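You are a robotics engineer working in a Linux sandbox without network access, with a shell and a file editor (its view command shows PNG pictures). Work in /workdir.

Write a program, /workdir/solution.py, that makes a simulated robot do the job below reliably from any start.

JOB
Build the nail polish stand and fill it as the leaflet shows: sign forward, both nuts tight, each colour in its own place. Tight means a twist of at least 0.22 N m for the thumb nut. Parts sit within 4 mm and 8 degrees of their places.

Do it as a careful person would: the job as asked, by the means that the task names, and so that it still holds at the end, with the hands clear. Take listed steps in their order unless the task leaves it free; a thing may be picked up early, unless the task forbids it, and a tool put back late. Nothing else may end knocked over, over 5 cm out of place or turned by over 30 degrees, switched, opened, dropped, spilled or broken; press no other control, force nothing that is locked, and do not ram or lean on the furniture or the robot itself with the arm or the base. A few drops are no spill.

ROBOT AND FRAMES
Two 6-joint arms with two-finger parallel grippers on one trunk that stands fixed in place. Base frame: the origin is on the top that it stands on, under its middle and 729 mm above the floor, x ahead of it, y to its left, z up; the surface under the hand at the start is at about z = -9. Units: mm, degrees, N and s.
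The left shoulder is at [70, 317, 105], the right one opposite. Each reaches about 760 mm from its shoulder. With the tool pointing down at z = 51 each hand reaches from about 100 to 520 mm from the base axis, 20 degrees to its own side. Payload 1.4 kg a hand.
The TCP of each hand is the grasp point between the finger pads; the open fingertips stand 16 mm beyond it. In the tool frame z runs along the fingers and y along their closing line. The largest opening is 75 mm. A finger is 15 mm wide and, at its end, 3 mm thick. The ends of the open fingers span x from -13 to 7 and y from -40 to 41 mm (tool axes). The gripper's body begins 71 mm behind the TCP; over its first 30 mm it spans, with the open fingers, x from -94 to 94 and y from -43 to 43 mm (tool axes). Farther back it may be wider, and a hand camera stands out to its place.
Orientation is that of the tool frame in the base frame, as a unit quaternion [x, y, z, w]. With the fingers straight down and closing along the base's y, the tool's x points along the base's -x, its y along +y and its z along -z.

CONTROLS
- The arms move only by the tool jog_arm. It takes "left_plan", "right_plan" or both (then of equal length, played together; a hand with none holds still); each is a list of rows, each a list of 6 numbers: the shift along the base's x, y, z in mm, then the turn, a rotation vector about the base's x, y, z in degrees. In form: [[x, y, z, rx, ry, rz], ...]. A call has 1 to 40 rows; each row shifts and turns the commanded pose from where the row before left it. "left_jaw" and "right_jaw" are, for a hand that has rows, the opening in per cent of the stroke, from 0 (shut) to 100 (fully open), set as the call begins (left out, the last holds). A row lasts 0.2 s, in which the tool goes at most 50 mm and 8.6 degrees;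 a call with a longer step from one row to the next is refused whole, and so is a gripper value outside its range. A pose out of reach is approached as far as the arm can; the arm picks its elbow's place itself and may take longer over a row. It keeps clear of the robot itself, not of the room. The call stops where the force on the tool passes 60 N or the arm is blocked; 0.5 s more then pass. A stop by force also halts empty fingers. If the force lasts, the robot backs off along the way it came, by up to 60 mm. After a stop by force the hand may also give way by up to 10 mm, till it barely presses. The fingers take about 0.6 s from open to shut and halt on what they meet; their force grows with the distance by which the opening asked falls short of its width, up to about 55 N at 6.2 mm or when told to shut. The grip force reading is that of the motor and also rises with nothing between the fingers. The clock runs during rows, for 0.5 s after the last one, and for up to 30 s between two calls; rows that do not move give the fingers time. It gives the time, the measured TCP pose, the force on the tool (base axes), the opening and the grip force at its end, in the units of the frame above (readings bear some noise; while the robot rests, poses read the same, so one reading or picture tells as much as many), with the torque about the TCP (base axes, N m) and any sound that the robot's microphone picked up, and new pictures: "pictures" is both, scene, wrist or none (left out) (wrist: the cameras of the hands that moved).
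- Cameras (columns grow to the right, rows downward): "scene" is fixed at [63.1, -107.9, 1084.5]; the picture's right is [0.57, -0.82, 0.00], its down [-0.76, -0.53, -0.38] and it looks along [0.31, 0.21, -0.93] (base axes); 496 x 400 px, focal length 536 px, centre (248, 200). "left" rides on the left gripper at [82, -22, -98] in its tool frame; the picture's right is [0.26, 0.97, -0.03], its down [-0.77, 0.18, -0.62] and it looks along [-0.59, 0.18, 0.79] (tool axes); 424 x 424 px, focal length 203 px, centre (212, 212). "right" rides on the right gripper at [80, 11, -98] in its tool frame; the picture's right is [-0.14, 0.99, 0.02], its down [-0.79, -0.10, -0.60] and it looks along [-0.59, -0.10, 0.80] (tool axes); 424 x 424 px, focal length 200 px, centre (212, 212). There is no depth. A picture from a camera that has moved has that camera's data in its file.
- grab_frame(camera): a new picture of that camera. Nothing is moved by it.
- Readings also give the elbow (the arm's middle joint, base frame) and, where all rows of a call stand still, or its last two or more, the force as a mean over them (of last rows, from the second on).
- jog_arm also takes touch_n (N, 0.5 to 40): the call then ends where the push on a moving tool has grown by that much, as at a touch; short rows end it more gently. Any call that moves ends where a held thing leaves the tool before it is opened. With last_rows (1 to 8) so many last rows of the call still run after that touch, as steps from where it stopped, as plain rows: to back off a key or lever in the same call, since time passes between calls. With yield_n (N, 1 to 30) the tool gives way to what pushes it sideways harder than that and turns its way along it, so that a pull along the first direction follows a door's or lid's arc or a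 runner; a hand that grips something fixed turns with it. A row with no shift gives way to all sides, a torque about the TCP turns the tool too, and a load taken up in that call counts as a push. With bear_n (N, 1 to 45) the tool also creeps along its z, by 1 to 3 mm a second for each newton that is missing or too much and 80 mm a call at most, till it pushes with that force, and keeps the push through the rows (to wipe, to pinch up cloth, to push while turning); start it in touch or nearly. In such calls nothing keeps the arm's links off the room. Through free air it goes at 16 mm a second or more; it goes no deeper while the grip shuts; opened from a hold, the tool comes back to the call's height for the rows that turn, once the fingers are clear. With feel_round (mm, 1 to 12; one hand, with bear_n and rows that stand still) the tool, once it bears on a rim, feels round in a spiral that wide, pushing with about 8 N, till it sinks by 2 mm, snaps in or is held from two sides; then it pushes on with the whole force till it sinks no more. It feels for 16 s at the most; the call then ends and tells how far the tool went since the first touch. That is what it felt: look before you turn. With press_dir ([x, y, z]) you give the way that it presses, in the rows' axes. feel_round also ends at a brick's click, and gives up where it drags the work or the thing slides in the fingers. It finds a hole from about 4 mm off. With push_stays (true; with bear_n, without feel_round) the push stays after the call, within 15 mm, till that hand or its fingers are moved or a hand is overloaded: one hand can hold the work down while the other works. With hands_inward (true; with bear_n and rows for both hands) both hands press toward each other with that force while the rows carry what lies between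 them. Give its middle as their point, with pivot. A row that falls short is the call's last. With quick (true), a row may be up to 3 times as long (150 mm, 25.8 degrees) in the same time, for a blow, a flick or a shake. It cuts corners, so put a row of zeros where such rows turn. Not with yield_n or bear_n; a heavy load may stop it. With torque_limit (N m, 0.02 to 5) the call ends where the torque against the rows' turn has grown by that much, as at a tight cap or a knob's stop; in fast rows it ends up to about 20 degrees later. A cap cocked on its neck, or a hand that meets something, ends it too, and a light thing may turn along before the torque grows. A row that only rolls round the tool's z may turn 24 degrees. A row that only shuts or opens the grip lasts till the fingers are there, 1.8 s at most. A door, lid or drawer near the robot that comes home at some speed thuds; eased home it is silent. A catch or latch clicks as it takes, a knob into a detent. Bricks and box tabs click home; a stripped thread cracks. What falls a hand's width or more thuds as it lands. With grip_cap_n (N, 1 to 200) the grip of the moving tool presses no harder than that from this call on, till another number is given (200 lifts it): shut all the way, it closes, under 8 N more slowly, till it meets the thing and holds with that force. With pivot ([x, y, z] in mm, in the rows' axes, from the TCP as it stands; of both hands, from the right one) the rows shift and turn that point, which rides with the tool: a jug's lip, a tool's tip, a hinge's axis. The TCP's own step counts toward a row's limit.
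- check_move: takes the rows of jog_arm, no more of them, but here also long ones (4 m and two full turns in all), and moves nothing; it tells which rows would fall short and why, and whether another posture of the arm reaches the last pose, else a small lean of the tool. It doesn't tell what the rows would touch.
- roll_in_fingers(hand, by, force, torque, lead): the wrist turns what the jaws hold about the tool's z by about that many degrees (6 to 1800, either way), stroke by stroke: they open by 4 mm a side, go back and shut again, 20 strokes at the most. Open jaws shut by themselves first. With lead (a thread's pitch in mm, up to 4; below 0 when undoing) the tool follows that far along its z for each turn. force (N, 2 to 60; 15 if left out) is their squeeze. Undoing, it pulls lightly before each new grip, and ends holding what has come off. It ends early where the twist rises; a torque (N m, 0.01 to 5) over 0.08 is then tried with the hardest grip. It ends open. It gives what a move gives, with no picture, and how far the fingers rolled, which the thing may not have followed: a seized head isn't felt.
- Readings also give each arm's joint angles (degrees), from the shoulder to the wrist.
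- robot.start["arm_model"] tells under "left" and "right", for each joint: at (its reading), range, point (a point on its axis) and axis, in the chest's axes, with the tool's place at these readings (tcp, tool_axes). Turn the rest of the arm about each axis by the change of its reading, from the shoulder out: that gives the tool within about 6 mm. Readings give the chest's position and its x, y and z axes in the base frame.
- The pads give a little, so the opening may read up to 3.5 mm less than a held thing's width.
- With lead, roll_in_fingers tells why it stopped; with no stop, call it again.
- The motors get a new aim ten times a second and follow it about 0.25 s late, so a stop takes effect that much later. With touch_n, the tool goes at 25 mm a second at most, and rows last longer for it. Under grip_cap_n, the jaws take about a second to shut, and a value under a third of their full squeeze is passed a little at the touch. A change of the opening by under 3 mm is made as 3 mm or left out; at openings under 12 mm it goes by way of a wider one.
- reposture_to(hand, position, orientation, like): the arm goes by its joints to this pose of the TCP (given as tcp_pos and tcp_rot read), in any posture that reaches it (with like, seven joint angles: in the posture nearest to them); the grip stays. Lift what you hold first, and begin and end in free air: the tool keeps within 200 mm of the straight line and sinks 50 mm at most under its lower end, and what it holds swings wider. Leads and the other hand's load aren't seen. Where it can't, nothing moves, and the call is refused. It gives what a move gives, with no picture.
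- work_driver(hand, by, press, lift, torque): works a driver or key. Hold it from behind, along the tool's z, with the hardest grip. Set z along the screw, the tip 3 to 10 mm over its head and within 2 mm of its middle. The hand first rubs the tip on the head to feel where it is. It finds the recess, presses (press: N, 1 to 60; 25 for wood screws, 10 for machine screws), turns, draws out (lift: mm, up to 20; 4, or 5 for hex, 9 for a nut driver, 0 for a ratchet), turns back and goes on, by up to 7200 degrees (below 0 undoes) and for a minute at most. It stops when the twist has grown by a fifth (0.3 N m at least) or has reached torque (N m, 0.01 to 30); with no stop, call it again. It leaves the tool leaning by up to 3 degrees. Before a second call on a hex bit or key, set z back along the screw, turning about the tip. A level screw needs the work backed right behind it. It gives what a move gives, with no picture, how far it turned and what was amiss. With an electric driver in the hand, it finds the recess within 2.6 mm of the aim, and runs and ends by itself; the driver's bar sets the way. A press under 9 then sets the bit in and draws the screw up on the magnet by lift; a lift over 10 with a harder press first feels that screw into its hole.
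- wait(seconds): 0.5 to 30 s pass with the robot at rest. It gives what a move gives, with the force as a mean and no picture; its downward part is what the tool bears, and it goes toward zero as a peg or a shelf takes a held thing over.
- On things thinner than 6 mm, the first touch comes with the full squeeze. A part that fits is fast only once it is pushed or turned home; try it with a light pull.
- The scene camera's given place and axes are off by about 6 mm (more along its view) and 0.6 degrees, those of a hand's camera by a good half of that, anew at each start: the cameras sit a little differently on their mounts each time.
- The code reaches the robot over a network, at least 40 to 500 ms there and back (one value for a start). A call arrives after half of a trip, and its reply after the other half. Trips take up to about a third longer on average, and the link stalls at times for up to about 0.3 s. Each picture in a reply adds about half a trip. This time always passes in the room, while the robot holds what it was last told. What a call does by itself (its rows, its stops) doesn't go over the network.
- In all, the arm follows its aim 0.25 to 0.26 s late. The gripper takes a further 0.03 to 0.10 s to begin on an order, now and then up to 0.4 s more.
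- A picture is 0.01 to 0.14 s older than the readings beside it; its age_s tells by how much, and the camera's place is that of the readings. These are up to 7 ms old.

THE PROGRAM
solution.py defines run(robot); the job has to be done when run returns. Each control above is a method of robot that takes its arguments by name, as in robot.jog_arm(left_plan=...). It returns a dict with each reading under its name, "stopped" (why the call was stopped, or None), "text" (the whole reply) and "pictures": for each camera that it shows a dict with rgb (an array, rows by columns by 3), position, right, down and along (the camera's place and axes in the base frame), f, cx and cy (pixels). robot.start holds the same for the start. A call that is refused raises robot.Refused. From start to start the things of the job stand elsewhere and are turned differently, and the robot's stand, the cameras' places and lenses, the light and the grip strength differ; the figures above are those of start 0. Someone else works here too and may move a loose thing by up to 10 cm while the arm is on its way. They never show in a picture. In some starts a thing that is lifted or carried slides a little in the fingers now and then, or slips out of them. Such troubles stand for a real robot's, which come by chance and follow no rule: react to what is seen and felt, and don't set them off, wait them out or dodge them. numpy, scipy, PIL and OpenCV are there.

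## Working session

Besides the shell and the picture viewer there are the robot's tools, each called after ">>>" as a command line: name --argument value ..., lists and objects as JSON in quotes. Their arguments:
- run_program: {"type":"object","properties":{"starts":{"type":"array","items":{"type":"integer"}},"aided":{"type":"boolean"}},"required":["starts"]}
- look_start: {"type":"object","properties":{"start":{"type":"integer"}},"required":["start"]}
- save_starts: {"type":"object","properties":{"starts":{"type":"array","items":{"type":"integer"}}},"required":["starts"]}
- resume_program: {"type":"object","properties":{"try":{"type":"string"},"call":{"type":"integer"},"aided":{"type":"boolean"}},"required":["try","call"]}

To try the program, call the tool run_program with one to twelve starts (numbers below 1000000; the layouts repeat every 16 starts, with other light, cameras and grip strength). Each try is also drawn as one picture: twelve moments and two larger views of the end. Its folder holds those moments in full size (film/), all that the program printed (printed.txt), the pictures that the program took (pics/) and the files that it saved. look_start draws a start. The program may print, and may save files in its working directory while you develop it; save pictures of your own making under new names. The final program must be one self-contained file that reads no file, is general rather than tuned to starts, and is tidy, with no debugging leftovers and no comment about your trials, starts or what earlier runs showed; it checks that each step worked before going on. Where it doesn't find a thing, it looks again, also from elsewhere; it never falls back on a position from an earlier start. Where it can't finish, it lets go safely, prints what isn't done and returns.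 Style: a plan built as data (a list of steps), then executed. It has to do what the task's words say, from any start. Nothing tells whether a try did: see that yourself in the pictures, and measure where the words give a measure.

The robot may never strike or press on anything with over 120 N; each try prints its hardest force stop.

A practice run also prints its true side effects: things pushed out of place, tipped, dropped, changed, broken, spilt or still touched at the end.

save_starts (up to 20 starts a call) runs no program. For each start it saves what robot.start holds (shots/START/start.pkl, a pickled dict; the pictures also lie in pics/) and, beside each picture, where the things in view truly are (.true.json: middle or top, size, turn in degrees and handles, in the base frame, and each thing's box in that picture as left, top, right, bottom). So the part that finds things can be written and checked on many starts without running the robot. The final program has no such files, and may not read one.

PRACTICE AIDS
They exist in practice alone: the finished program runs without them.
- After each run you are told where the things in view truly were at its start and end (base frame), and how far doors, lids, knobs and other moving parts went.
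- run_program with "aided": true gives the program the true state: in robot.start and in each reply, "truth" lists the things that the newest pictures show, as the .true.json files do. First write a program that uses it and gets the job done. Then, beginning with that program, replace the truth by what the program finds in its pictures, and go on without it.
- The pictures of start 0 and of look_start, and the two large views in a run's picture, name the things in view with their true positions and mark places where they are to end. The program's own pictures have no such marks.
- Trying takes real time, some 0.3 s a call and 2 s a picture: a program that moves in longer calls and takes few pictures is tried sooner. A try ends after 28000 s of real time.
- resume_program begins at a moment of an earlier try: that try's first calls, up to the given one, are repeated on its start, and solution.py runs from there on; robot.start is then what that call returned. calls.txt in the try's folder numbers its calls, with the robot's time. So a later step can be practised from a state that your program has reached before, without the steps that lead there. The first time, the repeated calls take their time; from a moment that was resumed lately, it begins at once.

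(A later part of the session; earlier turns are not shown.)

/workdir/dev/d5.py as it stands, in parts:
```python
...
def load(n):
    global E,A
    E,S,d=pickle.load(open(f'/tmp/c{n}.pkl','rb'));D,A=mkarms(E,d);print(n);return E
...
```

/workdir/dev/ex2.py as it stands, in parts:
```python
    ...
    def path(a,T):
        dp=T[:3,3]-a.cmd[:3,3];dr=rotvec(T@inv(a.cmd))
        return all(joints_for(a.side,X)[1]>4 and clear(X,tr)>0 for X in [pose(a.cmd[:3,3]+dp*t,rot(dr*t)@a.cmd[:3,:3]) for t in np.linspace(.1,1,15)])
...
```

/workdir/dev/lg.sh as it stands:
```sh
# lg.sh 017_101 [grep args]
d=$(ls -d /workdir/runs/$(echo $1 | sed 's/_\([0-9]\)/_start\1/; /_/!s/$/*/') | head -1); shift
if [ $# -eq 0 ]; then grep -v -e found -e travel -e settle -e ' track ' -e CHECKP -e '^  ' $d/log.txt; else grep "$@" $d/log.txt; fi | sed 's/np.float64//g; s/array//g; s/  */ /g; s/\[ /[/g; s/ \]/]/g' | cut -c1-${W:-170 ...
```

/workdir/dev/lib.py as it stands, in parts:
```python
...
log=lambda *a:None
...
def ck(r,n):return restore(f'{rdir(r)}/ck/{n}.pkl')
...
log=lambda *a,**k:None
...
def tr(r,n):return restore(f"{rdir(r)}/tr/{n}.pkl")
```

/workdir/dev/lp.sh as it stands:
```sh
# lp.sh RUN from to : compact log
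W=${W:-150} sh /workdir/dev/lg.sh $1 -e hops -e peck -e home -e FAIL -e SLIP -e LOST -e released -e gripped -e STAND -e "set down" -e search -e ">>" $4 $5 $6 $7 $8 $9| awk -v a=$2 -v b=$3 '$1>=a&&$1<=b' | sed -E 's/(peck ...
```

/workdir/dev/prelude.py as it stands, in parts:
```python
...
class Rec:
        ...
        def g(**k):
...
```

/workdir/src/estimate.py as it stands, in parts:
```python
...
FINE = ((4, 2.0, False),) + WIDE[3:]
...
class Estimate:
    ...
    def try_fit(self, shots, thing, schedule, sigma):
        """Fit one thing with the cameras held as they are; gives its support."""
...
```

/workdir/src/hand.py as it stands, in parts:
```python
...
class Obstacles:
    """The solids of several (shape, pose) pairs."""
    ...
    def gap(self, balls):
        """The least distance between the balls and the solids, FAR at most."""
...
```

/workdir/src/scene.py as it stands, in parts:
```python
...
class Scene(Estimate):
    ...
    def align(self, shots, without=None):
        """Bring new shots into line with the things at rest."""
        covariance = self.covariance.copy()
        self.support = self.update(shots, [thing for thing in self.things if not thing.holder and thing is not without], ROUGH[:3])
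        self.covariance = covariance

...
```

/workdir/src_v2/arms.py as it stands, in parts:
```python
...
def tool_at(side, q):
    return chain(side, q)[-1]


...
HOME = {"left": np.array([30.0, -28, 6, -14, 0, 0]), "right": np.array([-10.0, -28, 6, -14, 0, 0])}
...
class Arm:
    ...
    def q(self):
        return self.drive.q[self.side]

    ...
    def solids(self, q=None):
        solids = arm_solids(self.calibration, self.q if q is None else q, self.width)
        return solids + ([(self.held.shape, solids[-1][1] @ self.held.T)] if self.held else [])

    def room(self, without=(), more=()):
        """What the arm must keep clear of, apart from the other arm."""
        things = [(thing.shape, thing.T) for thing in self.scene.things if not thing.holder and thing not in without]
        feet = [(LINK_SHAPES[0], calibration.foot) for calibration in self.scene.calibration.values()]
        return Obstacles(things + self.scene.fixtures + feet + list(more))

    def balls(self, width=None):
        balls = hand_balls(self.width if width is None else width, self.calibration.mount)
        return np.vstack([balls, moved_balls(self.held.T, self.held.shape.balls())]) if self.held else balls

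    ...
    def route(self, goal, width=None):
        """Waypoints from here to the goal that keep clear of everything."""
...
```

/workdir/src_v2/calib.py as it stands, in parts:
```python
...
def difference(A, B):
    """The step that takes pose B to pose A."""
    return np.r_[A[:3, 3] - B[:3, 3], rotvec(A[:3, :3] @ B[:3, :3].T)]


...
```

View /workdir/v/a.png

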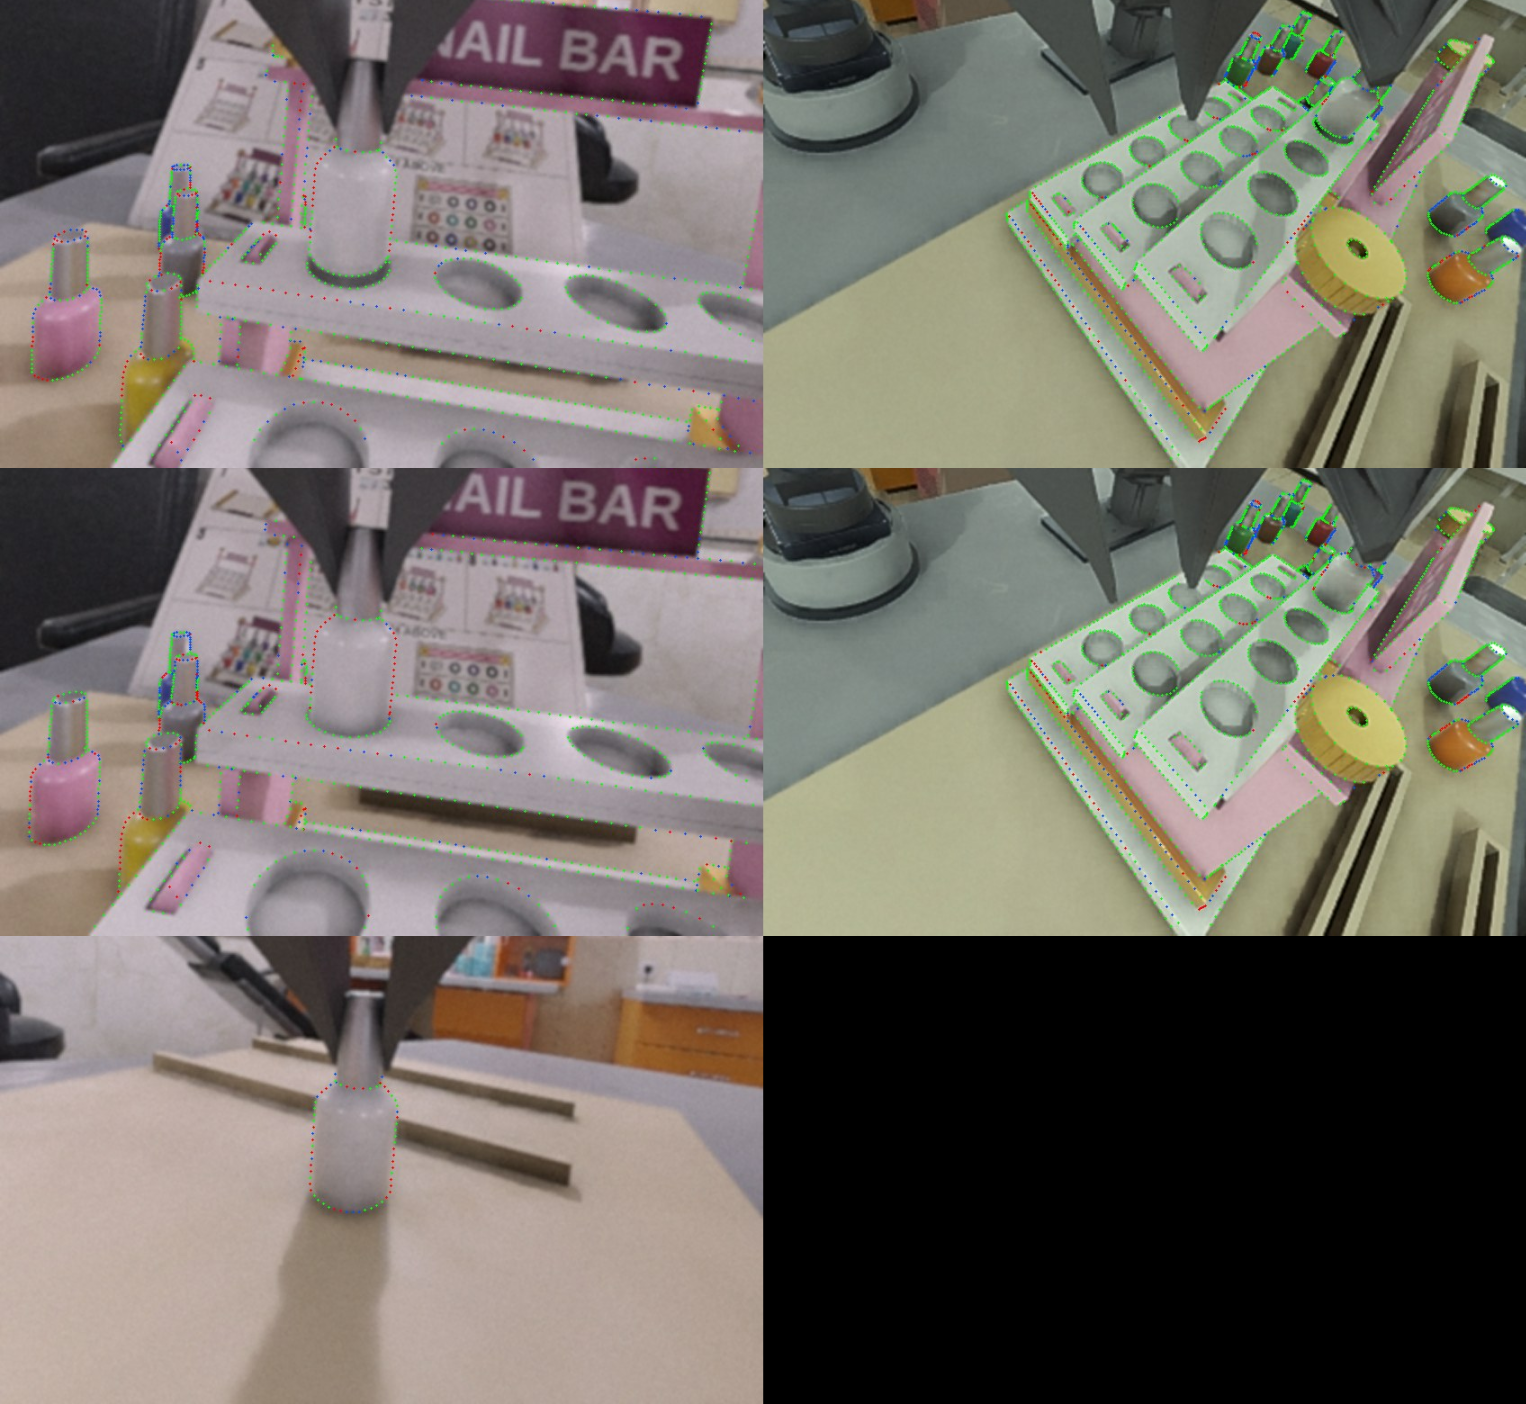

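```bash
cd /workdir; cat src/edges.py; cat > dev/h1.py <<'E'
from lib import *
import re
# all LOST events in run 029: supports near the prior
for d in sorted(glob.glob('/workdir/runs/029_*')):
    for l in open(d+'/log.txt'):
        if ' LOST ' in l:
            n=int(l.split()[0])
            try: sc,shots,thing,sigma=tr(os.path.basename(d),n)
            except Exception as e: print(d[-3:],n,'no record',l.split()[3]);continue
            if thing.name!=l.split()[3]: print(d[-3:],n,'other',l.split()[3]);continue
            sc.align(shots,thing);T=thing.T;out=[]
            for s in shots:
                thing.T=T;g=sc.try_fit([s],thing,FINE,np.multiply(sigma,2));out.append('%s %.2f/%d d%.1f'%(s.side[0],g[0]/(g[1]+4),g[1],np.linalg.norm(difference(thing.T,T))))
            thing.T=T;g=sc.try_fit(shots,thing,FINE,np.multiply(sigma,2))
            print(d[-3:],n,thing.name,thing.holder,'%.2f/%d d%.1f'%(g[0]/(g[1]+4),g[1],np.linalg.norm(difference(thing.T,T))),out)
E
cd dev; python h1.py
```

```text
# ---------------------------------------------------------------- edges in pictures

def sample(image, pixels):
    """Image values at any array of pixel positions."""
    flat = np.ascontiguousarray(pixels, np.float32).reshape(-1, 2)
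    padded = np.resize(flat, (-(-max(len(flat), 1) // 512), 512, 2))
    values = cv2.remap(image, padded, None, cv2.INTER_LINEAR, borderMode=cv2.BORDER_REPLICATE)
    return values.reshape((-1,) + image.shape[2:])[:len(flat)].reshape(np.shape(pixels)[:-1] + image.shape[2:])


def hidden(eye, points, things, shrink=0.25):
    """Whether any of the (shape, pose) pairs stands between the eye and each point."""
    result = np.zeros(len(points), bool)
    ray = points - eye
    square = (ray ** 2).sum(1)
    for shape, T in things:
        toward = apply(T, shape.centre) - eye
        along = np.clip(ray @ toward / square, 0, 1)
        close = ~result & (((along[:, None] * ray - toward) ** 2).sum(1) < (shape.radius - shrink) ** 2)
        if close.any():
            back = inv(T)
            result[close] = shape.hides(apply(back, eye), apply(back, points[close]), shrink)
    return result


class EdgeMatch:
    """The places in one shot where a shape's visible edges may lie.

    With a colour map only the outline is sought, where that map falls off; without one,
    every edge is sought where the picture changes.
    """

    def __init__(self, shot, shape, T, others, reach, colour_map=None, free=None, border=3):
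        self.shot = shot
        eye = apply(inv(T), shot.camera[:3, 3])
        edges = shape.edges_from(eye)
        view = eye - edges[:, :3]
        distance = np.linalg.norm(view, axis=1, keepdims=True)
        facing = np.einsum("nki,ni->nk", edges[:, 6:12].reshape(-1, 2, 3), view / distance)
        breadth = facing * edges[:, 12:14] * shot.f / distance
        is_outline = facing.min(1) <= 0
        keep = np.where(is_outline, breadth.max(1) > 1.5, (breadth.min(1) > 2.2) & (colour_map is None))
        points = apply(T, edges[:, :3])
        pixels = shot.project(points)
        keep &= shot.inside(pixels, border)
        if free is not None:
            keep[keep] = sample(free, pixels[keep]) > 0.9
        keep[keep] = ~hidden(shot.camera[:3, 3], points[keep], [(shape, T)])
        keep[keep] = ~hidden(shot.camera[:3, 3], points[keep], others)
        edges, points, pixels, is_outline = edges[keep], points[keep], pixels[keep], is_outline[keep]
        along = shot.project(points + edges[:, 3:6] @ T[:3, :3].T * 0.1) - pixels
        stretch = np.linalg.norm(along, axis=1, keepdims=True) + 1e-9
        along = along / stretch
        normal = along[:, ::-1] * (1, -1)
        outward = shot.project(points + (edges[:, 6:9] + edges[:, 9:12]) @ T[:3, :3].T * 0.1) - pixels
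        normal *= np.where((normal * outward).sum(1) < 0, -1, 1)[:, None]
        self.points, self.pixels, self.normal, self.is_outline = edges[:, :3], pixels, normal, is_outline
        self.weight = np.minimum(1.0, edges[:, 14] * stretch[:, 0] / 0.3)
        self.miss = np.full(len(edges), 99.0)
        if len(edges) and reach:
            self._search(along, reach, colour_map, free)

    def _search(self, along, reach, colour_map, free):
        step = 0.5 if colour_map is None else 1.0
        offsets = np.arange(-reach - 2 * step, reach + 2.1 * step, step)
        track = self.pixels[:, None] + offsets[:, None] * self.normal[:, None]
        spots = track + np.array([-1.0, 0, 1.0])[:, None, None, None] * along[:, None]
        if colour_map is None:
            profile = sample(self.shot.rgb, spots).astype(np.float32).mean(0)
            strength = np.linalg.norm(profile[:, 2:] - profile[:, :-2], axis=2) / 30
        else:
            profile = sample(colour_map, spots).mean(0)
            strength = (profile[:, :-2] - profile[:, 2:]) * 2
        left, middle, right = strength[:, :-2], strength[:, 1:-1], strength[:, 2:]
        peak = np.where((middle > left) & (middle >= right) & (middle > 0.2), middle, 0)
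        if free is not None:
            peak = peak * (sample(free, track[:, 2:-2]) > 0.5)
        place = offsets[2:-2] + step * (right - left) / np.maximum(2 * (2 * middle - left - right), 1e-6)
        best = np.argsort(-peak, axis=1)[:, :3]
        self.strength = np.take_along_axis(peak, best, 1)
        self.found = np.where(self.strength > 0, np.take_along_axis(place, best, 1), 999)

    def equations(self, T, scale):
        """Normal equations in the twist of the shape against the camera."""
        camera = self.shot.camera
        points = apply(T, self.points)
        pixels = self.shot.project(points)
        misses = ((pixels - self.pixels) * self.normal).sum(1)[:, None] - self.found
        merit = np.sqrt(self.strength) / (1 + (misses / scale / 2) ** 2)
        pick = np.arange(len(points)), merit.argmax(1)
        self.miss = misses[pick]
        weight = self.weight * np.minimum(self.strength[pick], 1) / (1 + (self.miss / scale) ** 2) ** 2 / scale ** 2
        depth = (points - camera[:3, 3]) @ camera[:3, 2]
        slope = np.c_[self.normal * self.shot.f, -((pixels - self.shot.centre) * self.normal).sum(1)]
        slope = slope @ camera[:3, :3].T / depth[:, None]
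        J = np.c_[slope, cross(points, slope), self.is_outline, self.normal]
        H, g = J.T @ (weight[:, None] * J), J.T @ (weight * self.miss)
        bias = H[:6, 6:] @ np.linalg.inv(H[6:, 6:] + np.diag(1 / (np.array([0.35, 0.12, 0.12]) * scale) ** 2))
        return H[:6, :6] - bias @ H[6:, :6], g[:6] - bias @ g[6:]

    def support(self, within=0.8):
        """How much visible edge lies where it should, and how much there is."""
        return np.array([self.weight @ (np.abs(self.miss) < within), self.weight.sum()])
128 497 bottle None 0.10/95 d0.6 ['l 0.10/95 d0.6']
133 55 side right 0.37/168 d1.0 ['l 0.06/81 d2.7', 'r 0.75/78 d1.0']
133 57 side right 0.43/168 d0.5 ['l 0.07/82 d2.2', 'r 0.88/78 d0.5']
133 59 side right 0.44/166 d0.5 ['l 0.05/89 d1.6', 'r 0.88/78 d0.5']
133 61 side right 0.39/169 d1.1 ['l 0.09/82 d3.2', 'r 0.82/79 d1.1']
133 63 side right 0.37/170 d0.6 ['l 0.10/81 d2.4', 'r 0.75/79 d0.6']
133 65 side right 0.42/166 d0.8 ['l 0.06/81 d2.1', 'r 0.81/78 d0.7']
133 67 side right 0.39/167 d1.1 ['l 0.06/83 d2.2', 'r 0.79/79 d1.1']
133 69 side right 0.39/167 d0.5 ['l 0.05/87 d1.2', 'r 0.78/79 d0.5']
136 151 sign None 0.51/91 d2.9 ['l 0.51/91 d2.9']
136 450 bottle left 0.49/73 d0.8 ['l 0.41/47 d2.5', 'r 0.67/27 d0.8']
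136 455 bottle left 0.55/72 d0.9 ['l 0.49/47 d3.1', 'r 0.58/27 d0.9']
136 460 bottle left 0.44/77 d0.6 ['l 0.43/50 d2.4', 'r 0.69/28 d1.2']
136 465 bottle left 0.45/72 d1.2 ['l 0.37/47 d3.3', 'r 0.61/27 d1.1']
136 470 bottle left 0.53/70 d1.1 ['l 0.40/46 d2.8', 'r 0.68/24 d0.6']
136 475 bottle left 0.54/73 d1.9 ['l 0.36/47 d2.8', 'r 0.69/27 d0.5']
136 480 bottle left 0.53/70 d1.1 ['l 0.42/46 d2.8', 'r 0.67/24 d1.2']
136 485 bottle left 0.52/63 d0.4 ['l 0.52/63 d0.4']
136 490 bottle left 0.45/63 d1.1 ['l 0.45/63 d1.1']
137 21 no record bottle
137 38 no record bottle
137 45 no record bottle
137 70 no record bottle
137 97 no record bottle
137 113 no record bottle
137 117 no record bottle
138 17 no record bottle
142 160 sign right 0.56/134 d2.0 ['l 0.58/95 d1.6', 'r 0.62/37 d1.3']
143 54 side None 0.28/137 d1.2 ['r 0.28/137 d1.2']
143 181 nut None 0.00/0 d0.0 ['l 0.00/0 d0.0']
143 195 nut None 0.00/0 d0.0 ['l 0.00/0 d0.0']
```

```bash
cd /workdir; W=130 sh dev/lg.sh 029_137 -e found -e FAIL -e LOST -e search | awk '$1<125' | sed -E 's/(\.[0-9][0-9])[0-9]+/\1/g' | grep -v "side\|shelf\|nut\|sign" | awk '!/search/ || NR%6==0'; grep -n FAIL runs/029_start137/log.txt
```

```text
13 48 found bottle [-14.9 195.38 -16.64] [0.49 0.24 2.98] 0.85
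13 48 found bottle [-69.28 216.15 -16.38] [0.29 0.25 -2.53] 0.87
13 48 found bottle [127.44 298.6 -15.7] [0.64 -0.57 -1.17] 0.84
13 48 found bottle [97.39 145. -16.66] [0.06 0.1 0.74] 0.82
13 48 found bottle [-27.73 249.05 -16.25] [0.49 0.13 -1.52] 0.86
13 48 found bottle [193.07 317.73 -15.22] [0.14 0.16 -1.75] 0.82
13 48 found bottle [36.18 238.83 -16.33] [0.3 0.35 -3.99] 0.80
13 48 found bottle [35.5 300.14 -16.29] [0.59 -0.08 2.15] 0.83
13 48 found bottle [165.22 211.01 -17.33] [0.18 -0.35 -2.02] 0.76
13 48 found bottle [122.72 194.9 -17.13] [0.2 -0.86 0.15] 0.81
13 48 found bottle [194.08 143.51 -16.82] [-0.03 -1.52 0.86] 0.77
13 48 search bottle [60 390]
21 108 LOST bottle [0. 0. 0. 0. 0. 0.] 0.57 178.04
38 192 LOST bottle [0. 0. 0. 0. 0. 0.] 0.57 239.24
45 228 LOST bottle [0. 0. 0. 0. 0. 0.] 0.57 143.96
55 277 search bottle [-150 540]
70 375 LOST bottle [0. 0. 0. 0. 0. 0.] 0.57 195.58
78 421 search bottle [160 -80]
97 545 LOST bottle [0. 0. 0. 0. 0. 0.] 0.57 251.37
101 562 search bottle [0 -400]
113 635 LOST bottle [0. 0. 0. 0. 0. 0.] 0.57 267.77
117 655 LOST bottle [0. 0. 0. 0. 0. 0.] 0.57 202.38
120:133 763 FAILED a bottle is nowhere to be seen
146:150 825 FAILED the right hand does not get there
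578:596 2044 FAILED the bottle slipped in the fingers
805:767 2515 FAILED the left arm has no free way
847:780 2582 FAILED a bottle is not in its place
```

```bash
cd /workdir; sed -n 120,152p runs/029_start137/log.txt | sed 's/np.float64//g; s/array//g; s/  */ /g' | cut -c1-170; sed -n 800,812p runs/029_start137/log.txt | sed 's/np.float64//g; s/array//g; s/  */ /g' | cut -c1-170;  sed -n 832,890p runs/029_start137/log.txt | grep -v settle | sed 's/np.float64//g; s/array//g; s/  */ /g' | cut -c1-150
```

```text
133 763 FAILED a bottle is nowhere to be seen
133 763 CHECKPOINT cpu 213
133 763 STEP find the parts
133 763 search bottle [ 60 390]
133 763 travel left [ 48.95 19.72 -9.96 -11.58 0.61 -114.33] 4
136 787 travel right [ -9.51 -28.08 6.39 -13.74 -0.41 0.22] 2
137 788 travel left [ 50.99 18.76 -8.44 -27.34 4.9 76.46] 2
138 792 travel left [ 58.9 30.67 -17.38 -25.53 8.07 76.6 ] 2
140 802 travel right [ -9.52 -28.09 6.41 -13.79 -0.4 0.28] 2
141 803 track bottle [ 0.41 -0.12 0.4 -0.75 0.07 0.64] 0.88 207.60
141 803 track bottle [ 0.18 0.19 0.51 -0.8 -2.94 0.07] 0.84 208.02
141 803 found bottle [ -4.62 382.8 -14.66] [0.26 0.97 0.02] 0.84
141 803 CHECKPOINT cpu 217
141 803 STEP fit the left side
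141 803 hops [('right', (5.3), ([24., 0., 64.]), ([ 0.91, 0. , -0.42]), ([ 0., -100., 0.])), ('left', (2.8), ([22., 0., 50.]), ([ 0.64, 0. , -0.77]), ([ 0., 100., -0.]))]
141 803 travel right [ 48.29 58.49 -52.67 -64.52 41.96 24.09] 2
142 810 track side [ 0. 0.93 -0.35 -0.01 0.07 0.15] 0.85 149.46
142 810 settle [-0.16 -1.19 5.63 0.05 -0.47 -0.29]
143 812 settle [-1.07 -0.42 -2.09 -0.54 0.35 0.16]
144 814 track side [-0.63 -1.61 0.32 -0.25 0.07 -0.34] 0.80 152.09
144 814 settle [-0.21 0.73 -6.68 -0.84 0.82 0.38]
145 816 settle [ -1.42 -0.5 -17.28 -1.09 1.32 0.01]
146 818 settle [ -0.44 -0.15 -12.74 -0.89 0.6 0.07]
147 820 settle [ -0.38 -0.84 -11.76 -0.78 0.79 0.06]
148 822 settle [ 0.2 -0.37 -7.18 -0.49 0.67 -0.31]
149 823 settle [ 0.33 -0.46 -5.57 -0.44 0.21 -0.08]
150 825 FAILED the right hand does not get there
150 825 CHECKPOINT cpu 218
150 825 STEP fit the left side
152 828 hops [('right', (6.4), ([-9., 0., 46.]), ([ 0.82, 0. , -0.57]), ([ -0., -100., 0.])), ('left', (2.8), ([22., 0., 50.]), ([ 0.64, 0. , -0.77]), ([ 0., 100., -0.]))
152 828 travel right [ 45.58 53.22 -45.25 -53.44 39.1 33.76] 3
153 831 track side [0.27 0.07 0.11 0.16 0.07 0.24] 0.88 178.54
153 831 settle [-0.67 -1.35 7.93 -0.1 -0.41 -0.2 ]
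762 2502 track bottle [-0.41 -0.08 -0.52 0.71 -0.42 -0.37] 0.85 101.96
762 2502 settle [-0.2 0.57 3.21 -1.08 0.85 0.31]
763 2504 settle [-0.25 0.55 0.33 0.15 -0.15 0.17]
764 2505 gripped 26.10 31.20 [-0.88 0.26 -0.58 -0.02 0.15 0.02]
766 2508 track bottle [ 0.17 0.02 -1.14 0.03 0.65 0.02] 0.74 64.81
767 2515 FAILED the left arm has no free way
767 2515 CHECKPOINT cpu 362
767 2515 STEP fill pocket 4 of the front row
767 2515 hops [('left', (3.6), ([-5.98, -0.01, 22.23]), ([ 0.94, 0. , -0.33]), ([-53. , -67.5, 30. ]))]
767 2515 travel left [-77.87 -28.02 57.04 -49.59 69.59 67.48] 4
768 2540 travel right [ 51.97 6.17 6.17 -37.82 50.94 76.9 ] 2
770 2548 track bottle [ 0.48 -0.03 -1.08 0.09 1.4 -0.39] 0.76 113.57
771 2550 track bottle [ 0.18 -0.33 -0.15 -0. -1.46 0.12] 0.72 108.06
780 2582 inspect pink pink [-0.43 -1.35 -0.31]
780 2582 track bottle [ 0.05 0.19 -0.11 -0.07 0.08 -0.18] 0.90 130.38
780 2582 inspect yellow yellow [ 0.45 -0.02 -0.24]
780 2582 track bottle [ 1.74 2.06 -0.8 1.45 0.46 0.14] 0.76 29.36
780 2582 inspect black black [ 2.44 2.03 -1.15]
780 2582 track bottle [ 0.03 -0.73 0.02 -0.73 -0.11 0.09] 0.80 77.83
780 2582 inspect grey grey [ 0.84 -2.17 -0.19]
780 2582 track bottle [-2. -0.54 0.46 -0.6 0.38 -0.04] 0.75 51.03
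780 2582 inspect orange orange [-1.86 -1.73 0.33]
780 2582 track bottle [ 0.6 -0.03 0.02 0.09 -0.77 -0.07] 0.80 93.28
780 2582 inspect purple purple [ 1.06 0.12 -0.27]
780 2582 track bottle [ 0.06 -0.34 0.1 -0.28 -0.2 -0.09] 0.82 123.02
780 2582 inspect brown brown [-0.46 -1.53 -0.08]
780 2582 track bottle [ 0.68 0.14 -0.28 0.12 -0.42 -0.33] 0.81 132.26
780 2582 inspect green green [ 2.03 -0.35 -0.68]
780 2582 FAILED a bottle is not in its place
780 2582 CHECKPOINT cpu 376
780 2582 STEP check the filled stand
781 2594 travel left [ 2.5 -54.12 37.41 -15.1 -3.85 -21.39] 2
783 2600 travel right [ 76.38 3.05 13.04 -68. -25.86 -33.7 ] 2
784 2605 track bottle [ 1.05 -0.26 0.06 -0.23 -0.29 -0.03] 0.82 54.88
784 2605 inspect blue blue [ 0.49 -1.83 -0.43]
784 2605 track bottle [ 0.03 -0.15 -0.35 -0.2 0. -0.13] 0.89 79.93
784 2605 inspect teal teal [-1. -1.96 -0.26]
784 2605 track bottle [-0.01 -0.3 -0.02 -0.34 0.1 0.09] 0.75 65.42
784 2605 inspect white white [-0.42 -0.71 -0.35]
784 2605 track bottle [-0.28 -0.66 -0. -1.07 0.34 -0.25] 0.80 118.26
784 2605 inspect red red [ 0.65 -1.09 -0.47]
784 2605 track bottle [ 0.58 0.06 0.05 0.08 -0.55 0.61] 0.78 94.32
784 2605 inspect pink pink [ 0.85 -1.09 -0.21]
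784 2605 track bottle [-0.23 -0.27 0.06 -0.12 0.09 0.06] 0.85 129.13
784 2605 inspect yellow yellow [-0.01 -0.47 -0.12]
784 2605 track bottle [-0.22 -0.06 -0.03 -0.38 -0.39 -0.05] 0.82 48.70
784 2605 inspect black black [-0.07 1.33 -0.6 ]
784 2605 track bottle [-0.04 -0.2 -0.02 -0.45 0.2 -0.1 ] 0.86 50.69
784 2605 inspect grey grey [ 0.75 -2.79 -0.29]
784 2605 track bottle [ 0.69 0.08 -0.21 -0.1 -0.2 -0.11] 0.75 42.06
784 2605 inspect orange orange [-0.29 -1.51 -0.75]
784 2605 track bottle [-0.1 0.22 -0.02 0.23 0.1 0.16] 0.85 86.50
784 2605 inspect purple purple [ 0.66 0.72 -0.28]
784 2605 track bottle [ 0.01 0.06 -0.03 0.08 0.06 0.15] 0.80 124.04
784 2605 inspect brown brown [-0.48 -1.41 -0.29]
784 2605 track bottle [ 0.11 -0.18 0. -0.19 -0.13 0.22] 0.88 132.18
784 2605 inspect green green [ 1.94 -1.1 -0.52]
784 2605 CHECKPOINT cpu 384
784 2605 STEP take the hands clear
785 2617 CHECKPOINT cpu 384
```

```bash
cd /workdir; sed -n 1,125p src/calib.py; grep -h -B0 ">>" runs/029_*/log.txt | cut -d' ' -f3- | sed -E 's/[0-9]+(\.[0-9]+)?/N/g' | cut -c1-220 | sort | uniq -c | sort -rn | head -20
```

```text
# ---------------------------------------------------------------- where the hands truly are

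SIDES = ("left", "right")
OTHER = {"left": "right", "right": "left"}
LINK_MASSES = ((1, (0, 0, 130), 1.47), (2, (120, 0, 55), 0.98), (3, (55, 0, -60), 0.47),
               (4, (0, 0, -35), 0.4), (5, (0, 0, -90), 0.6))
READING_WEIGHTS = np.array([0.25, 0.25, 0.25, 0.7, 0.7, 0.7])
# The joint errors that the calibration leaves, and the share of them that outlasts a small move.
SLACK_SIGMA = np.array([0.3, 0.2, 0.15, 0.17, 0.18, 0.2])
SLACK_KEPT = np.array([0.85, 0.95, 0.95, 0.9, 0.7, 0.6])


def cross(a, b):
    a, b = np.asarray(a, float), np.asarray(b, float)
    return a[..., [1, 2, 0]] * b[..., [2, 0, 1]] - a[..., [2, 0, 1]] * b[..., [1, 2, 0]]


def nudged(T, step):
    """A pose shifted and turned about its own origin."""
    return pose(T[:3, 3] + step[:3], rot(step[3:]) @ T[:3, :3])


def difference(A, B):
    """The step that takes pose B to pose A."""
    return np.r_[A[:3, 3] - B[:3, 3], rotvec(A[:3, :3] @ B[:3, :3].T)]


def twists(centre, axes=np.eye(3)):
    """Twists about the base origin (columns) of shifts along the axes and turns about centre."""
    J = np.zeros((6, 6))
    J[:3, :3] = axes
    J[3:, 3:] = np.radians(axes)
    J[:3, 3:] = cross(centre, J[3:, 3:].T).T
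    return J


def read_pose(reply, side):
    return pose(reply[side + "_tcp_pos"], Rotation.from_quat(reply[side + "_tcp_rot"]).as_matrix())


def read_joints(reply, side):
    """The joint angles that best agree with their own readings and with the tool's."""
    q = (np.delete(reply[side + "_joint angles"], 2) - JOINT_ZERO) * JOINT_SIGN[side]
    T = chain(side, q)[-1]
    J = np.array([difference(chain(side, q + turn)[-1], T) for turn in np.eye(6)]).T * READING_WEIGHTS[:, None]
    return q + np.linalg.solve(J.T @ J + np.eye(6), J.T @ (difference(read_pose(reply, side), T) * READING_WEIGHTS))


def camera_pose(picture):
    U, _, V = np.linalg.svd(np.array([picture["right"], picture["down"], picture["along"]], float).T)
    return pose(picture["position"], U @ V)


class Calibration:
    """An arm's errors: joint zeros, sag and play under its own weight, its foot and its camera's mount."""

    SIGMA = np.array([1.0, 1.0, 1.0, 2.5, 2.5, 2.5, 0.03, 0.04, 0.15, 0.25, 0.12, 0.12, 0.12, 0.08,
                      10, 10, 10, 0.3, 0.3, 0.1, 3, 3, 3, 0.25, 0.25, 0.25])

    def __init__(self, side, start):
        self.side = side
        self.joint = np.r_[np.zeros(6), 0.055, 0.06, 0.38, 0.45, 0.15, 0.15, 0.15, 0.07]
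        self.foot = pose(ARM_FOOT[side])
        self.mount = inv(read_pose(start, side)) @ camera_pose(start["pictures"][side])
        self.slack = np.zeros(6)

    def step(self, change):
        self.joint = self.joint + change[:14]
        self.foot = nudged(self.foot, change[14:20])
        self.mount = nudged(self.mount, change[20:])

    def _terms(self, q):
        frames = chain(self.side, q)
        points = np.array([F[:3, 3] for F in frames[:6]])
        axes = np.array([F[:3, :3] @ axis for F, axis in zip(frames, JOINT_AXES)])
        torque = np.zeros(6)
        for link, centre, mass in LINK_MASSES:
            lever = apply(frames[link], centre) - points[:link + 1]
            torque[:link + 1] += (cross(lever, -0.00981 * mass * EZ) * axes[:link + 1]).sum(1)
        basis = np.hstack([np.eye(6), np.diag(torque)[:, 1:5], np.diag(np.tanh(torque / 0.1))[:, 1:5]])
        return basis, np.radians(np.vstack([cross(points, axes).T, axes.T]))

    def tool(self, q, slack=None):
        """The true tool pose at these joint readings, and its twists by the joint, foot and slack terms."""
        basis, screws = self._terms(q)
        true = q + basis @ self.joint + (self.slack if slack is None else slack)
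        T = self.foot @ pose(-ARM_FOOT[self.side]) @ chain(self.side, true)[-1]
        return T, np.hstack([screws @ basis, twists(self.foot[:3, 3]), screws])

    def frames(self, q):
        """The true poses of the links and of the tool."""
        true = q + self._terms(q)[0] @ self.joint
        return self.foot @ pose(-ARM_FOOT[self.side]) @ np.array(chain(self.side, true))

    def roughly_for(self, T):
        """About the joint readings at which the tool has this pose, and their margin to the limits."""
        true, spare = joints_for(self.side, pose(ARM_FOOT[self.side]) @ inv(self.foot) @ T)
        q = true - self.joint[:6]
        return q, min(spare, (q - JOINT_LOW).min(), (JOINT_HIGH - q).min())

    def readings_for(self, T):
        """The joint readings at which the tool truly has this pose."""
        q = self.roughly_for(T)[0]
        return q + self.joint[:6] - self._terms(q)[0] @ self.joint - self.slack * SLACK_KEPT

    def torques(self, q, point, force):
        """The joint torques (N mm) that make the tool push with a force at a point."""
        return np.degrees(self._terms(q)[1]).T @ np.r_[force, cross(point, force)]


class Shot:
    """A hand camera's picture with the readings of both arms."""

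    def __init__(self, reply, side, calibrations):
        picture = reply["pictures"][side]
        self.side, self.calibrations = side, calibrations
        self.rgb = np.ascontiguousarray(picture["rgb"], np.uint8)
        self.f = float(picture["f"])
        self.centre = np.array([picture["cx"], picture["cy"]]) - 0.5
        self.q = {s: read_joints(reply, s) for s in SIDES}
        self.width = {s: reply[s + "_width"] for s in SIDES}
        self.slack = {s: calibrations[s].slack for s in SIDES}
        self.maps = {}
    130 --
     99    >> left hand out of reach, approached as far as the arm can: row N (row N: the arm is stretched; short by N mm and N degrees)
     47    >> right hand out of reach, approached as far as the arm can: row N (row N: the arm is stretched; short by N mm and N degrees)
     42    >> right hand out of reach, approached as far as the arm can: row N (row N: joint N at its end (N is at the shoulder); short by N mm and N degrees)
     18    >> left hand out of reach, approached as far as the arm can: row N (row N: the arm can't take that pose from this posture; short by N mm and N degrees)
     10    >> right hand out of reach, approached as far as the arm can: row N (row N: the arm can't take that pose from this posture; short by N mm and N degrees)
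      1    >> stopped in row N (right hand): the held thing left the tool; the commanded pose is now the measured one
      1    >> right hand out of reach, approached as far as the arm can: row N (row N: the arm would meet the other arm; short by N mm and N degrees)
      1    >> left hand out of reach, approached as far as the arm can: row N (row N: the arm would meet the other arm; short by N mm and N degrees)
```

```bash
cd /workdir; grep -c "out of reach" runs/029_*/log.txt runs/027_*/log.txt | tr '\n' ' '; echo; grep -h "out of reach" $(ls runs/029_*/log.txt | grep -v 143) | cut -c1-220 | head; grep -h "out of reach" runs/029_start143/log.txt | head -5 | cut -c1-220; grep -h -i "reposture" -A22 runs/0[0-2]*/replies.txt | head -30 | cut -c1-200
```

```text
runs/029_start128/log.txt:0 runs/029_start129/log.txt:0 runs/029_start132/log.txt:0 runs/029_start133/log.txt:0 runs/029_start136/log.txt:0 runs/029_start137/log.txt:0 runs/029_start138/log.txt:0 runs/029_start139/log.txt:0 runs/029_start140/log.txt:0 runs/029_start141/log.txt:0 runs/029_start142/log.txt:0 runs/029_start143/log.txt:218 runs/027_start114/log.txt:0 runs/027_start119/log.txt:0 runs/027_start96/log.txt:26 runs/027_start99/log.txt:0 
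100 317    >> left hand out of reach, approached as far as the arm can: row 13 (row 13: the arm would meet the other arm; short by 22.0 mm and 3.0 degrees)
181 512    >> left hand out of reach, approached as far as the arm can: row 14 (row 14: the arm can't take that pose from this posture; short by 32.0 mm and 3.0 degrees)
182 513    >> left hand out of reach, approached as far as the arm can: row 1 (row 1: the arm can't take that pose from this posture; short by 43.0 mm and 3.0 degrees)
183 514    >> left hand out of reach, approached as far as the arm can: row 1 (row 1: the arm can't take that pose from this posture; short by 47.0 mm and 8.0 degrees)
184 518    >> right hand out of reach, approached as far as the arm can: row 19 (row 19: the arm would meet the other arm; short by 13.0 mm and 4.0 degrees)
```

```bash
cd /workdir; grep -h "out of reach" runs/027_start96/log.txt | head -3 | cut -c1-220; cat > dev/h2.py <<'E'
from lib import *
# command - reading at the end of free moves
import re
A=[]
for d in sorted(glob.glob('/workdir/runs/029_*')):
    a=np.array([[float(x) for x in l.split()[4:16]] for l in open(d+'/friction.txt')]);s=[l.split()[3] for l in open(d+'/friction.txt')]
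    e=np.array([difference(tool_at('left' if k=='l' else 'right',r[:6]+r[6:]),tool_at('left' if k=='l' else 'right',r[:6])) for k,r in zip(s,a)])
    n=np.linalg.norm(e[:,:3],axis=1);m=np.linalg.norm(e[:,3:],axis=1)
    print(d[-3:],len(a),np.percentile(n,[50,99,100]).round(1),np.percentile(m,[50,99,100]).round(1),np.abs(a[:,6:]).max(0).round(1))
E
cd dev; python h2.py
```

```text
616 1681    >> left hand out of reach, approached as far as the arm can: row 4 (row 4: the arm would meet the robot's body; short by 3.0 mm and 0.0 degrees)
630 1704    >> left hand out of reach, approached as far as the arm can: row 4 (row 4: joint 4 at its end (1 is at the shoulder); short by 4.0 mm and 0.0 degrees)
632 1707    >> left hand out of reach, approached as far as the arm can: row 3 (row 3: the arm would meet the robot's body; short by 6.0 mm and 0.0 degrees)
128 349 [ 8.9 20.3 21.4] [0.7 1.7 2.1] [3.9 3.4 5.4 4.3 2.4 3.8]
129 305 [ 4.1 14.2 15.8] [0.8 1.7 2.1] [1.2 2.  3.4 2.6 1.3 1.2]
132 292 [ 4.7 14.6 16.9] [0.8 2.  2.4] [1.9 2.7 3.  2.2 1.7 1.4]
133 24 [ 6.1 15.9 16.5] [0.9 1.8 1.9] [1.1 1.4 1.4 1.4 1.3 1.8]
136 242 [ 5.  16.1 17.3] [0.8 2.  2.3] [1.7 2.1 2.2 1.6 1.5 1.9]
137 458 [ 3.9 12.4 15.4] [0.8 1.7 1.8] [2.5 1.7 2.3 1.9 2.  1.9]
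138 305 [ 4.7 13.1 15.2] [0.8 1.8 1.9] [1.5 2.  3.3 2.2 1.4 1.6]
139 321 [ 5.6 14.7 16. ] [0.8 1.8 1.9] [2.6 2.6 3.6 2.1 2.3 2.5]
140 321 [ 5.2 13.9 16. ] [0.9 1.8 2.3] [1.4 1.5 3.  2.3 1.2 4. ]
141 60 [ 3.9 11.8 13.5] [0.6 1.4 1.4] [1.  1.7 2.  1.7 1.  0.9]
142 120 [ 4.7 14.1 20.9] [0.7 2.  2.2] [ 2.1  6.7 17.4  9.3  1.6  1.6]
143 316 [ 519.4  988.8 1101.2] [ 92.8 173.4 175.1] [177.4 164.9 170.6 155.5 104.  257.3]
```

```bash
cd /workdir; ls runs/028*; grep -h -A3 "check_move" runs/028*/replies.txt | grep -v "^--" | cut -c1-300 | awk 'NR<=8'; grep -h -A1 "check_move" runs/028*/replies.txt | grep -v "^--\|^#" | sed -E 's/[0-9]+(\.[0-9]+)?/N/g' | cut -c1-250 | sort | uniq -c | sort -rn | head -8; grep -l check_move dev/*.py
```

```text
calls.txt
chk.pkl
film
film.png
pics
printed.txt
replies.txt
solution.py
dev/e3.py
```

```bash
cd /workdir; cat dev/e3.py | cut -c1-200; python - <<'E'
import pickle,glob,re,collections
d=pickle.load(open(glob.glob('/workdir/runs/028*/chk.pkl')[0],'rb'))
c=collections.Counter(re.sub(r'[0-9]+(\.[0-9]+)?','N',str(x[-1]))[:330] for x in d)
for k,v in c.most_common(7):print(v,k)
E
```

```text
def run(robot):
    r=Rec(robot);w=Worker(r);rng=np.random.default_rng(0);out=[]
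    w.drive.play({'left':paced('left',[w.drive.q['left'],np.array([50.,-5,5,-10,0,0])])},{'left':34})
    T0=tool_at('left',w.drive.command['left'])
    while len(out)<450:
        a=rng.uniform(-110,120);d=rng.uniform(60,170)
        T=pose((60+d*math.cos(math.radians(a)),300+d*math.sin(math.radians(a)),140),hand_turn(a+rng.uniform(-130,130),rng.uniform(-50,50)))
        Q=np.array([joints_for('left',shifted(T,-EZ*z))[0] for z in (0,60,117)])
        if min((Q-JOINT_LOW).min(),(JOINT_HIGH-Q).min())<1:continue
        t=robot.check_move(left_plan=[difference(T,T0).round(3).tolist()]+[[0,0,-3,0,0,0]]*39)['text']
        out.append((T,t))
    pickle.dump(out,open('chk.pkl','wb'))
146 every row is in reach
30 left hand would fall short: row N, N, N, N, N, N, N, N, N, N, N, N, N, N, N, N, N, N, N, N, N, N, N, N, N, N, N, N, N, N, N, N, N, N, N, N, N, N, N, N (row N: joint N at its end (N is at the shoulder); short by N mm and N degrees; no clear posture reaches the last pose from here)
19 left hand would fall short: row N, N, N, N, N, N, N, N, N, N, N, N, N, N, N, N, N, N, N, N, N, N, N, N, N, N, N, N, N, N, N, N, N, N, N, N, N, N, N, N (row N: the arm would meet the robot's body; short by N mm and N degrees; no clear posture reaches the last pose from here)
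17 left hand would fall short: row N, N, N, N, N, N, N, N, N, N, N, N, N, N, N, N, N, N, N, N, N, N, N, N, N, N, N, N, N, N, N, N, N, N, N, N, N, N, N, N (row N: joint N at its end (N is at the shoulder); short by N mm and N degrees; another posture of the arm reaches the last pose)
13 left hand would fall short: row N, N, N, N, N, N, N, N, N, N, N, N, N, N, N, N, N, N, N, N, N, N, N, N, N, N, N, N, N, N, N, N, N, N, N, N, N, N, N, N (row N: joint N at its end (N is at the shoulder); short by N mm and N degrees; no clear posture reaches the last pose from here; it does with the tool turned by [N, N, -N] degree
12 left hand would fall short: row N, N, N, N, N, N, N, N, N, N, N, N, N, N, N, N, N (row N: the arm would meet the robot's body; short by N mm and N degrees; no clear posture reaches the last pose from here)
11 left hand would fall short: row N (row N: joint N at its end (N is at the shoulder); short by N mm and N degrees; another posture of the arm reaches the last pose)
```

```bash
cd /workdir; cat > dev/h3.py <<'E'
import glob,re,collections,sys
import numpy as np
C=collections.defaultdict(list)
for d in sorted(glob.glob('/workdir/runs/%s_*'%sys.argv[1])):
    cur=[];name=None
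    for l in open(d+'/log.txt'):
        w=l.split()
        if len(w)>3 and w[2]=='track':name=w[3]
        if len(w)>2 and w[2]=='peck':cur.append(float(w[-1]));pn=name
        elif cur and len(w)>2 and w[2] in('home','FAILED'):
            C[pn].append('%d%s%s'%(len(cur),'' if cur[-1]==4 else '@%g'%cur[-1],'' if w[2]=='home' else 'F'+d[-3:]));cur=[]
for k,v in C.items():print(k,sorted(collections.Counter(v).items()))
E
python dev/h3.py 029; sh dev/lp.sh 029_139 0 75
```

```text
side [('1', 30), ('10@5.5F139', 1), ('10@9F133', 1), ('10@9F141', 1), ('10F141', 2), ('2', 1), ('3', 1), ('8@9', 1), ('8@9F141', 1), ('9@9F133', 1), ('9@9F141', 1)]
shelf [('1', 27), ('2', 2), ('3', 1)]
sign [('1', 9), ('10@9F142', 3)]
nut [('1', 14), ('2', 2)]
bottle [('1', 75), ('10', 1), ('2', 6), ('3', 1), ('5', 1)]
13 hops [('right', (3.3), ([22., 0., 50.]), ([0.6, 0. , -0.7]), ([0., -100., 0.])), ('left', (2.6), ([22., 0., 50.]), ([0.6, 0. , -0.7]), ([0.,
20 gripped 5.0 54.8 [-0.4 1.4 -4.1 -0.0 0.2 0.0]
28 peck [0.1 -0.3 -5.8] [-0.6 -0.0 0.1] 0. 0. 4.0
29 home [0.3 -0.1] [-1.3 0.5 0.1 0.1 0.1 0.0]
32 released [-0.3 -0.1 -0.0 0.1 -0.1 0.1]
38 gripped 5.0 54.9 [-0.0 -0.0 -1.0 -0.0 -0.1 0.0]
46 peck [-0.9 -0.2 -4.4] [0.1 0.0 0.2] 0. 0. 4.0
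47 home [0.4 -0.7] [-0.7 -0.1 -0.1 0.1 0.4 -0.0]
50 released [-0.9 0.4 0.3 0.1 0.2 0.1]
50 hops [('right', (5.0), ([-9., 0., 46.]), ([0.7, 0. , -0.6]), ([0., -100., 0.]))]
59 gripped 5.0 54.7 [-0.5 -0.0 -2.5 -0.0 0.4 -0.1]
66 peck [-0.3 1.1 0.2] [0.7 -0.2 0.0] 0. 0. 4.0
67 peck [-0.1 -0.4 -0.5] [0.5 -0.1 0.1] 0.1 -0.7 4.0
68 peck [0.3 -0.5 1.2] [0.4 -0.0 -0.0] 0.2 -0.6 4.0
69 peck [0.9 -0.2 -0.7] [0.6 -0.3 -0.1] 0.1 -0.4 5.5
70 peck [0.5 -0.2 0.2] [0.5 -0.1 0.0] -0.1 -0.3 5.5
71 peck [1.1 0.7 0.4] [0.6 -0.4 -0.3] -0.2 -0.2 5.5
72 peck [0.5 0.1 -1.7] [0.5 -0.2 0.0] -0.6 -0.3 5.5
73 peck [0.8 0.1 -1.9] [0.4 -0.3 0.0] -0.8 -0.3 5.5
74 peck [-0.4 -1.0 0.3] [0.1 0.1 0.0] -1.0 -0.3 5.5
75 peck [0.2 -0.5 -0.3] [0.2 -0.0 0.0] -0.8 -0.1 5.5
75 FAILED the side does not go in
```

```bash
cd /workdir; grep -n -B4 -A3 "no free way" runs/029_start142/log.txt runs/029_start140/log.txt | cut -d- -f3- | sed 's/np.float64//g; s/array//g; s/  */ /g' | cut -c1-170; ls runs/029_start142/ck
```

```text
143 400 track sign [-0.04 0.02 0.11 -0.13 -0.02 0.1 ] 0.86 56.93
143 400 set down [-0.73 -0.88 1.13 -0.17 -0.53 -0.19]
146 405 track sign [-0.5 -0.13 0.57 0.64 -0.2 0.12] 0.86 93.69
146 405 released [-0.54 -0.01 0.58 0.68 -0.21 0.12]
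runs/029_start142/log.txt:186:146 405 FAILED the right arm has no free way
146 405 CHECKPOINT cpu 51
146 405 STEP fit the sign
146 405 hops [('right', (9.0), ([ 0., -50., 29.]), ([ 0. , 0.87, -0.5 ]), ([ 67., -0., 146.]))]

646 1826 settle [-0.4 -0.39 2.39 -0.23 0.36 0.61]
647 1829 settle [ 0.72 0.34 -0.36 0.07 -0.14 -0.05]
648 1830 gripped 14.30 28.80 [ 0.71 0.11 -0.56 -0.03 -0.13 -0.07]
650 1834 track bottle [-0.04 -0.18 0.2 0.39 0.6 -0.35] 0.61 91.44
runs/029_start140/log.txt:707:651 1846 FAILED the left arm has no free way
651 1846 CHECKPOINT cpu 175
651 1846 STEP fill pocket 4 of the front row
651 1846 hops [('left', (1.8), ([-1.21, -0.38, 59.49]), ([ 0.36, 0.01, -0.93]), ([-53. , -67.5, 30. ]))]
0.pkl
109.pkl
129.pkl
13.pkl
146.pkl
158.pkl
160.pkl
174.pkl
189.pkl
204.pkl
208.pkl
223.pkl
48.pkl
65.pkl
69.pkl
91.pkl
```

```bash
cd /workdir; grep -h "hops\|travel" runs/029_start142/log.txt | awk '$1>=129&&$1<=150' | sed 's/np.float64//g; s/array//g; s/  */ /g' | cut -c1-250;  grep -h "hops\|travel" runs/029_start140/log.txt | awk '$1>=640&&$1<=653' | sed 's/np.float64//g; s/array//g; s/  */ /g' | cut -c1-250; cat > dev/h4.py <<'E'
from lib import *
for r,n in (('029_142',146),('029_140',651),('029_137',767)):
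    w=ck(r,n)[0]
    for a in w.arms:
        print(r,a.side,a.q.round(0),'gap room %.1f other %.1f'%(a.gap(a.q,a.room(),a.balls()),a.gap(a.q,Obstacles(a.other.solids()),a.balls())),'home gap to other %.1f'%a.gap(HOME[a.side],Obstacles(a.other.solids()),a.balls()))
        try:print(len(a.route(HOME[a.side])))
        except Failed as e:print(e)
E
cd dev; python h4.py
```

```text
129 370 hops [('left', (7.8), ([ 0., 50., 29.]), ([ 0. , -0.71, -0.71]), ([ -8.15, -407.96, -6.29])), ('left', (7.2), ([ 0., -50., 29.]), ([ 0. , -0.64, -0.77]), ([ 67., -0., 146.]))]
129 370 travel left [-35.56 52.48 -44.95 -44.9 -27.69 -37.57] 3
140 392 travel left [-47.99 28.95 -1.47 -59.6 -34.16 -38.91] 3
146 405 hops [('right', (9.0), ([ 0., -50., 29.]), ([ 0. , 0.87, -0.5 ]), ([ 67., -0., 146.]))]
147 420 travel right [ -6.62 3.75 31.77 -29.22 60.23 90.78] 3
643 1817 hops [('left', (1.8), ([-1.03, 0. , 59.82]), ([ 0.34, 0. , -0.94]), ([-53. , -67.5, 30. ]))]
643 1817 travel left [ 7.95 3.53 16.87 -38.6 0.1 -1.73] 4
651 1846 hops [('left', (1.8), ([-1.21, -0.38, 59.49]), ([ 0.36, 0.01, -0.93]), ([-53. , -67.5, 30. ]))]
651 1846 travel left [-51.44 1.61 10.5 -23.66 15.36 45.06] 4
652 1859 travel right [ 52.84 -18.58 39.98 -50.51 21.79 100.28] 2
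029_142 left [-48.  28.  -4. -57. -34. -39.] gap room 11.6 other 40.0 home gap to other 40.0
3
029_142 right [  74.   -1.   43. -104.  -22.  -36.] gap room 37.8 other 40.0 home gap to other 40.0
the right arm has no free way
029_140 left [  8.   5.  19. -41.  -0.  -3.] gap room 24.3 other 40.0 home gap to other 40.0
2
029_140 right [-10. -28.   6. -14.  -0.  -0.] gap room 40.0 other 40.0 home gap to other 40.0
2
029_137 left [ 45.  25.   6. -13.  -4.  14.] gap room 23.6 other 40.0 home gap to other 40.0
2
029_137 right [-10. -28.   6. -14.   0.   0.] gap room 40.0 other 40.0 home gap to other 40.0
2
```

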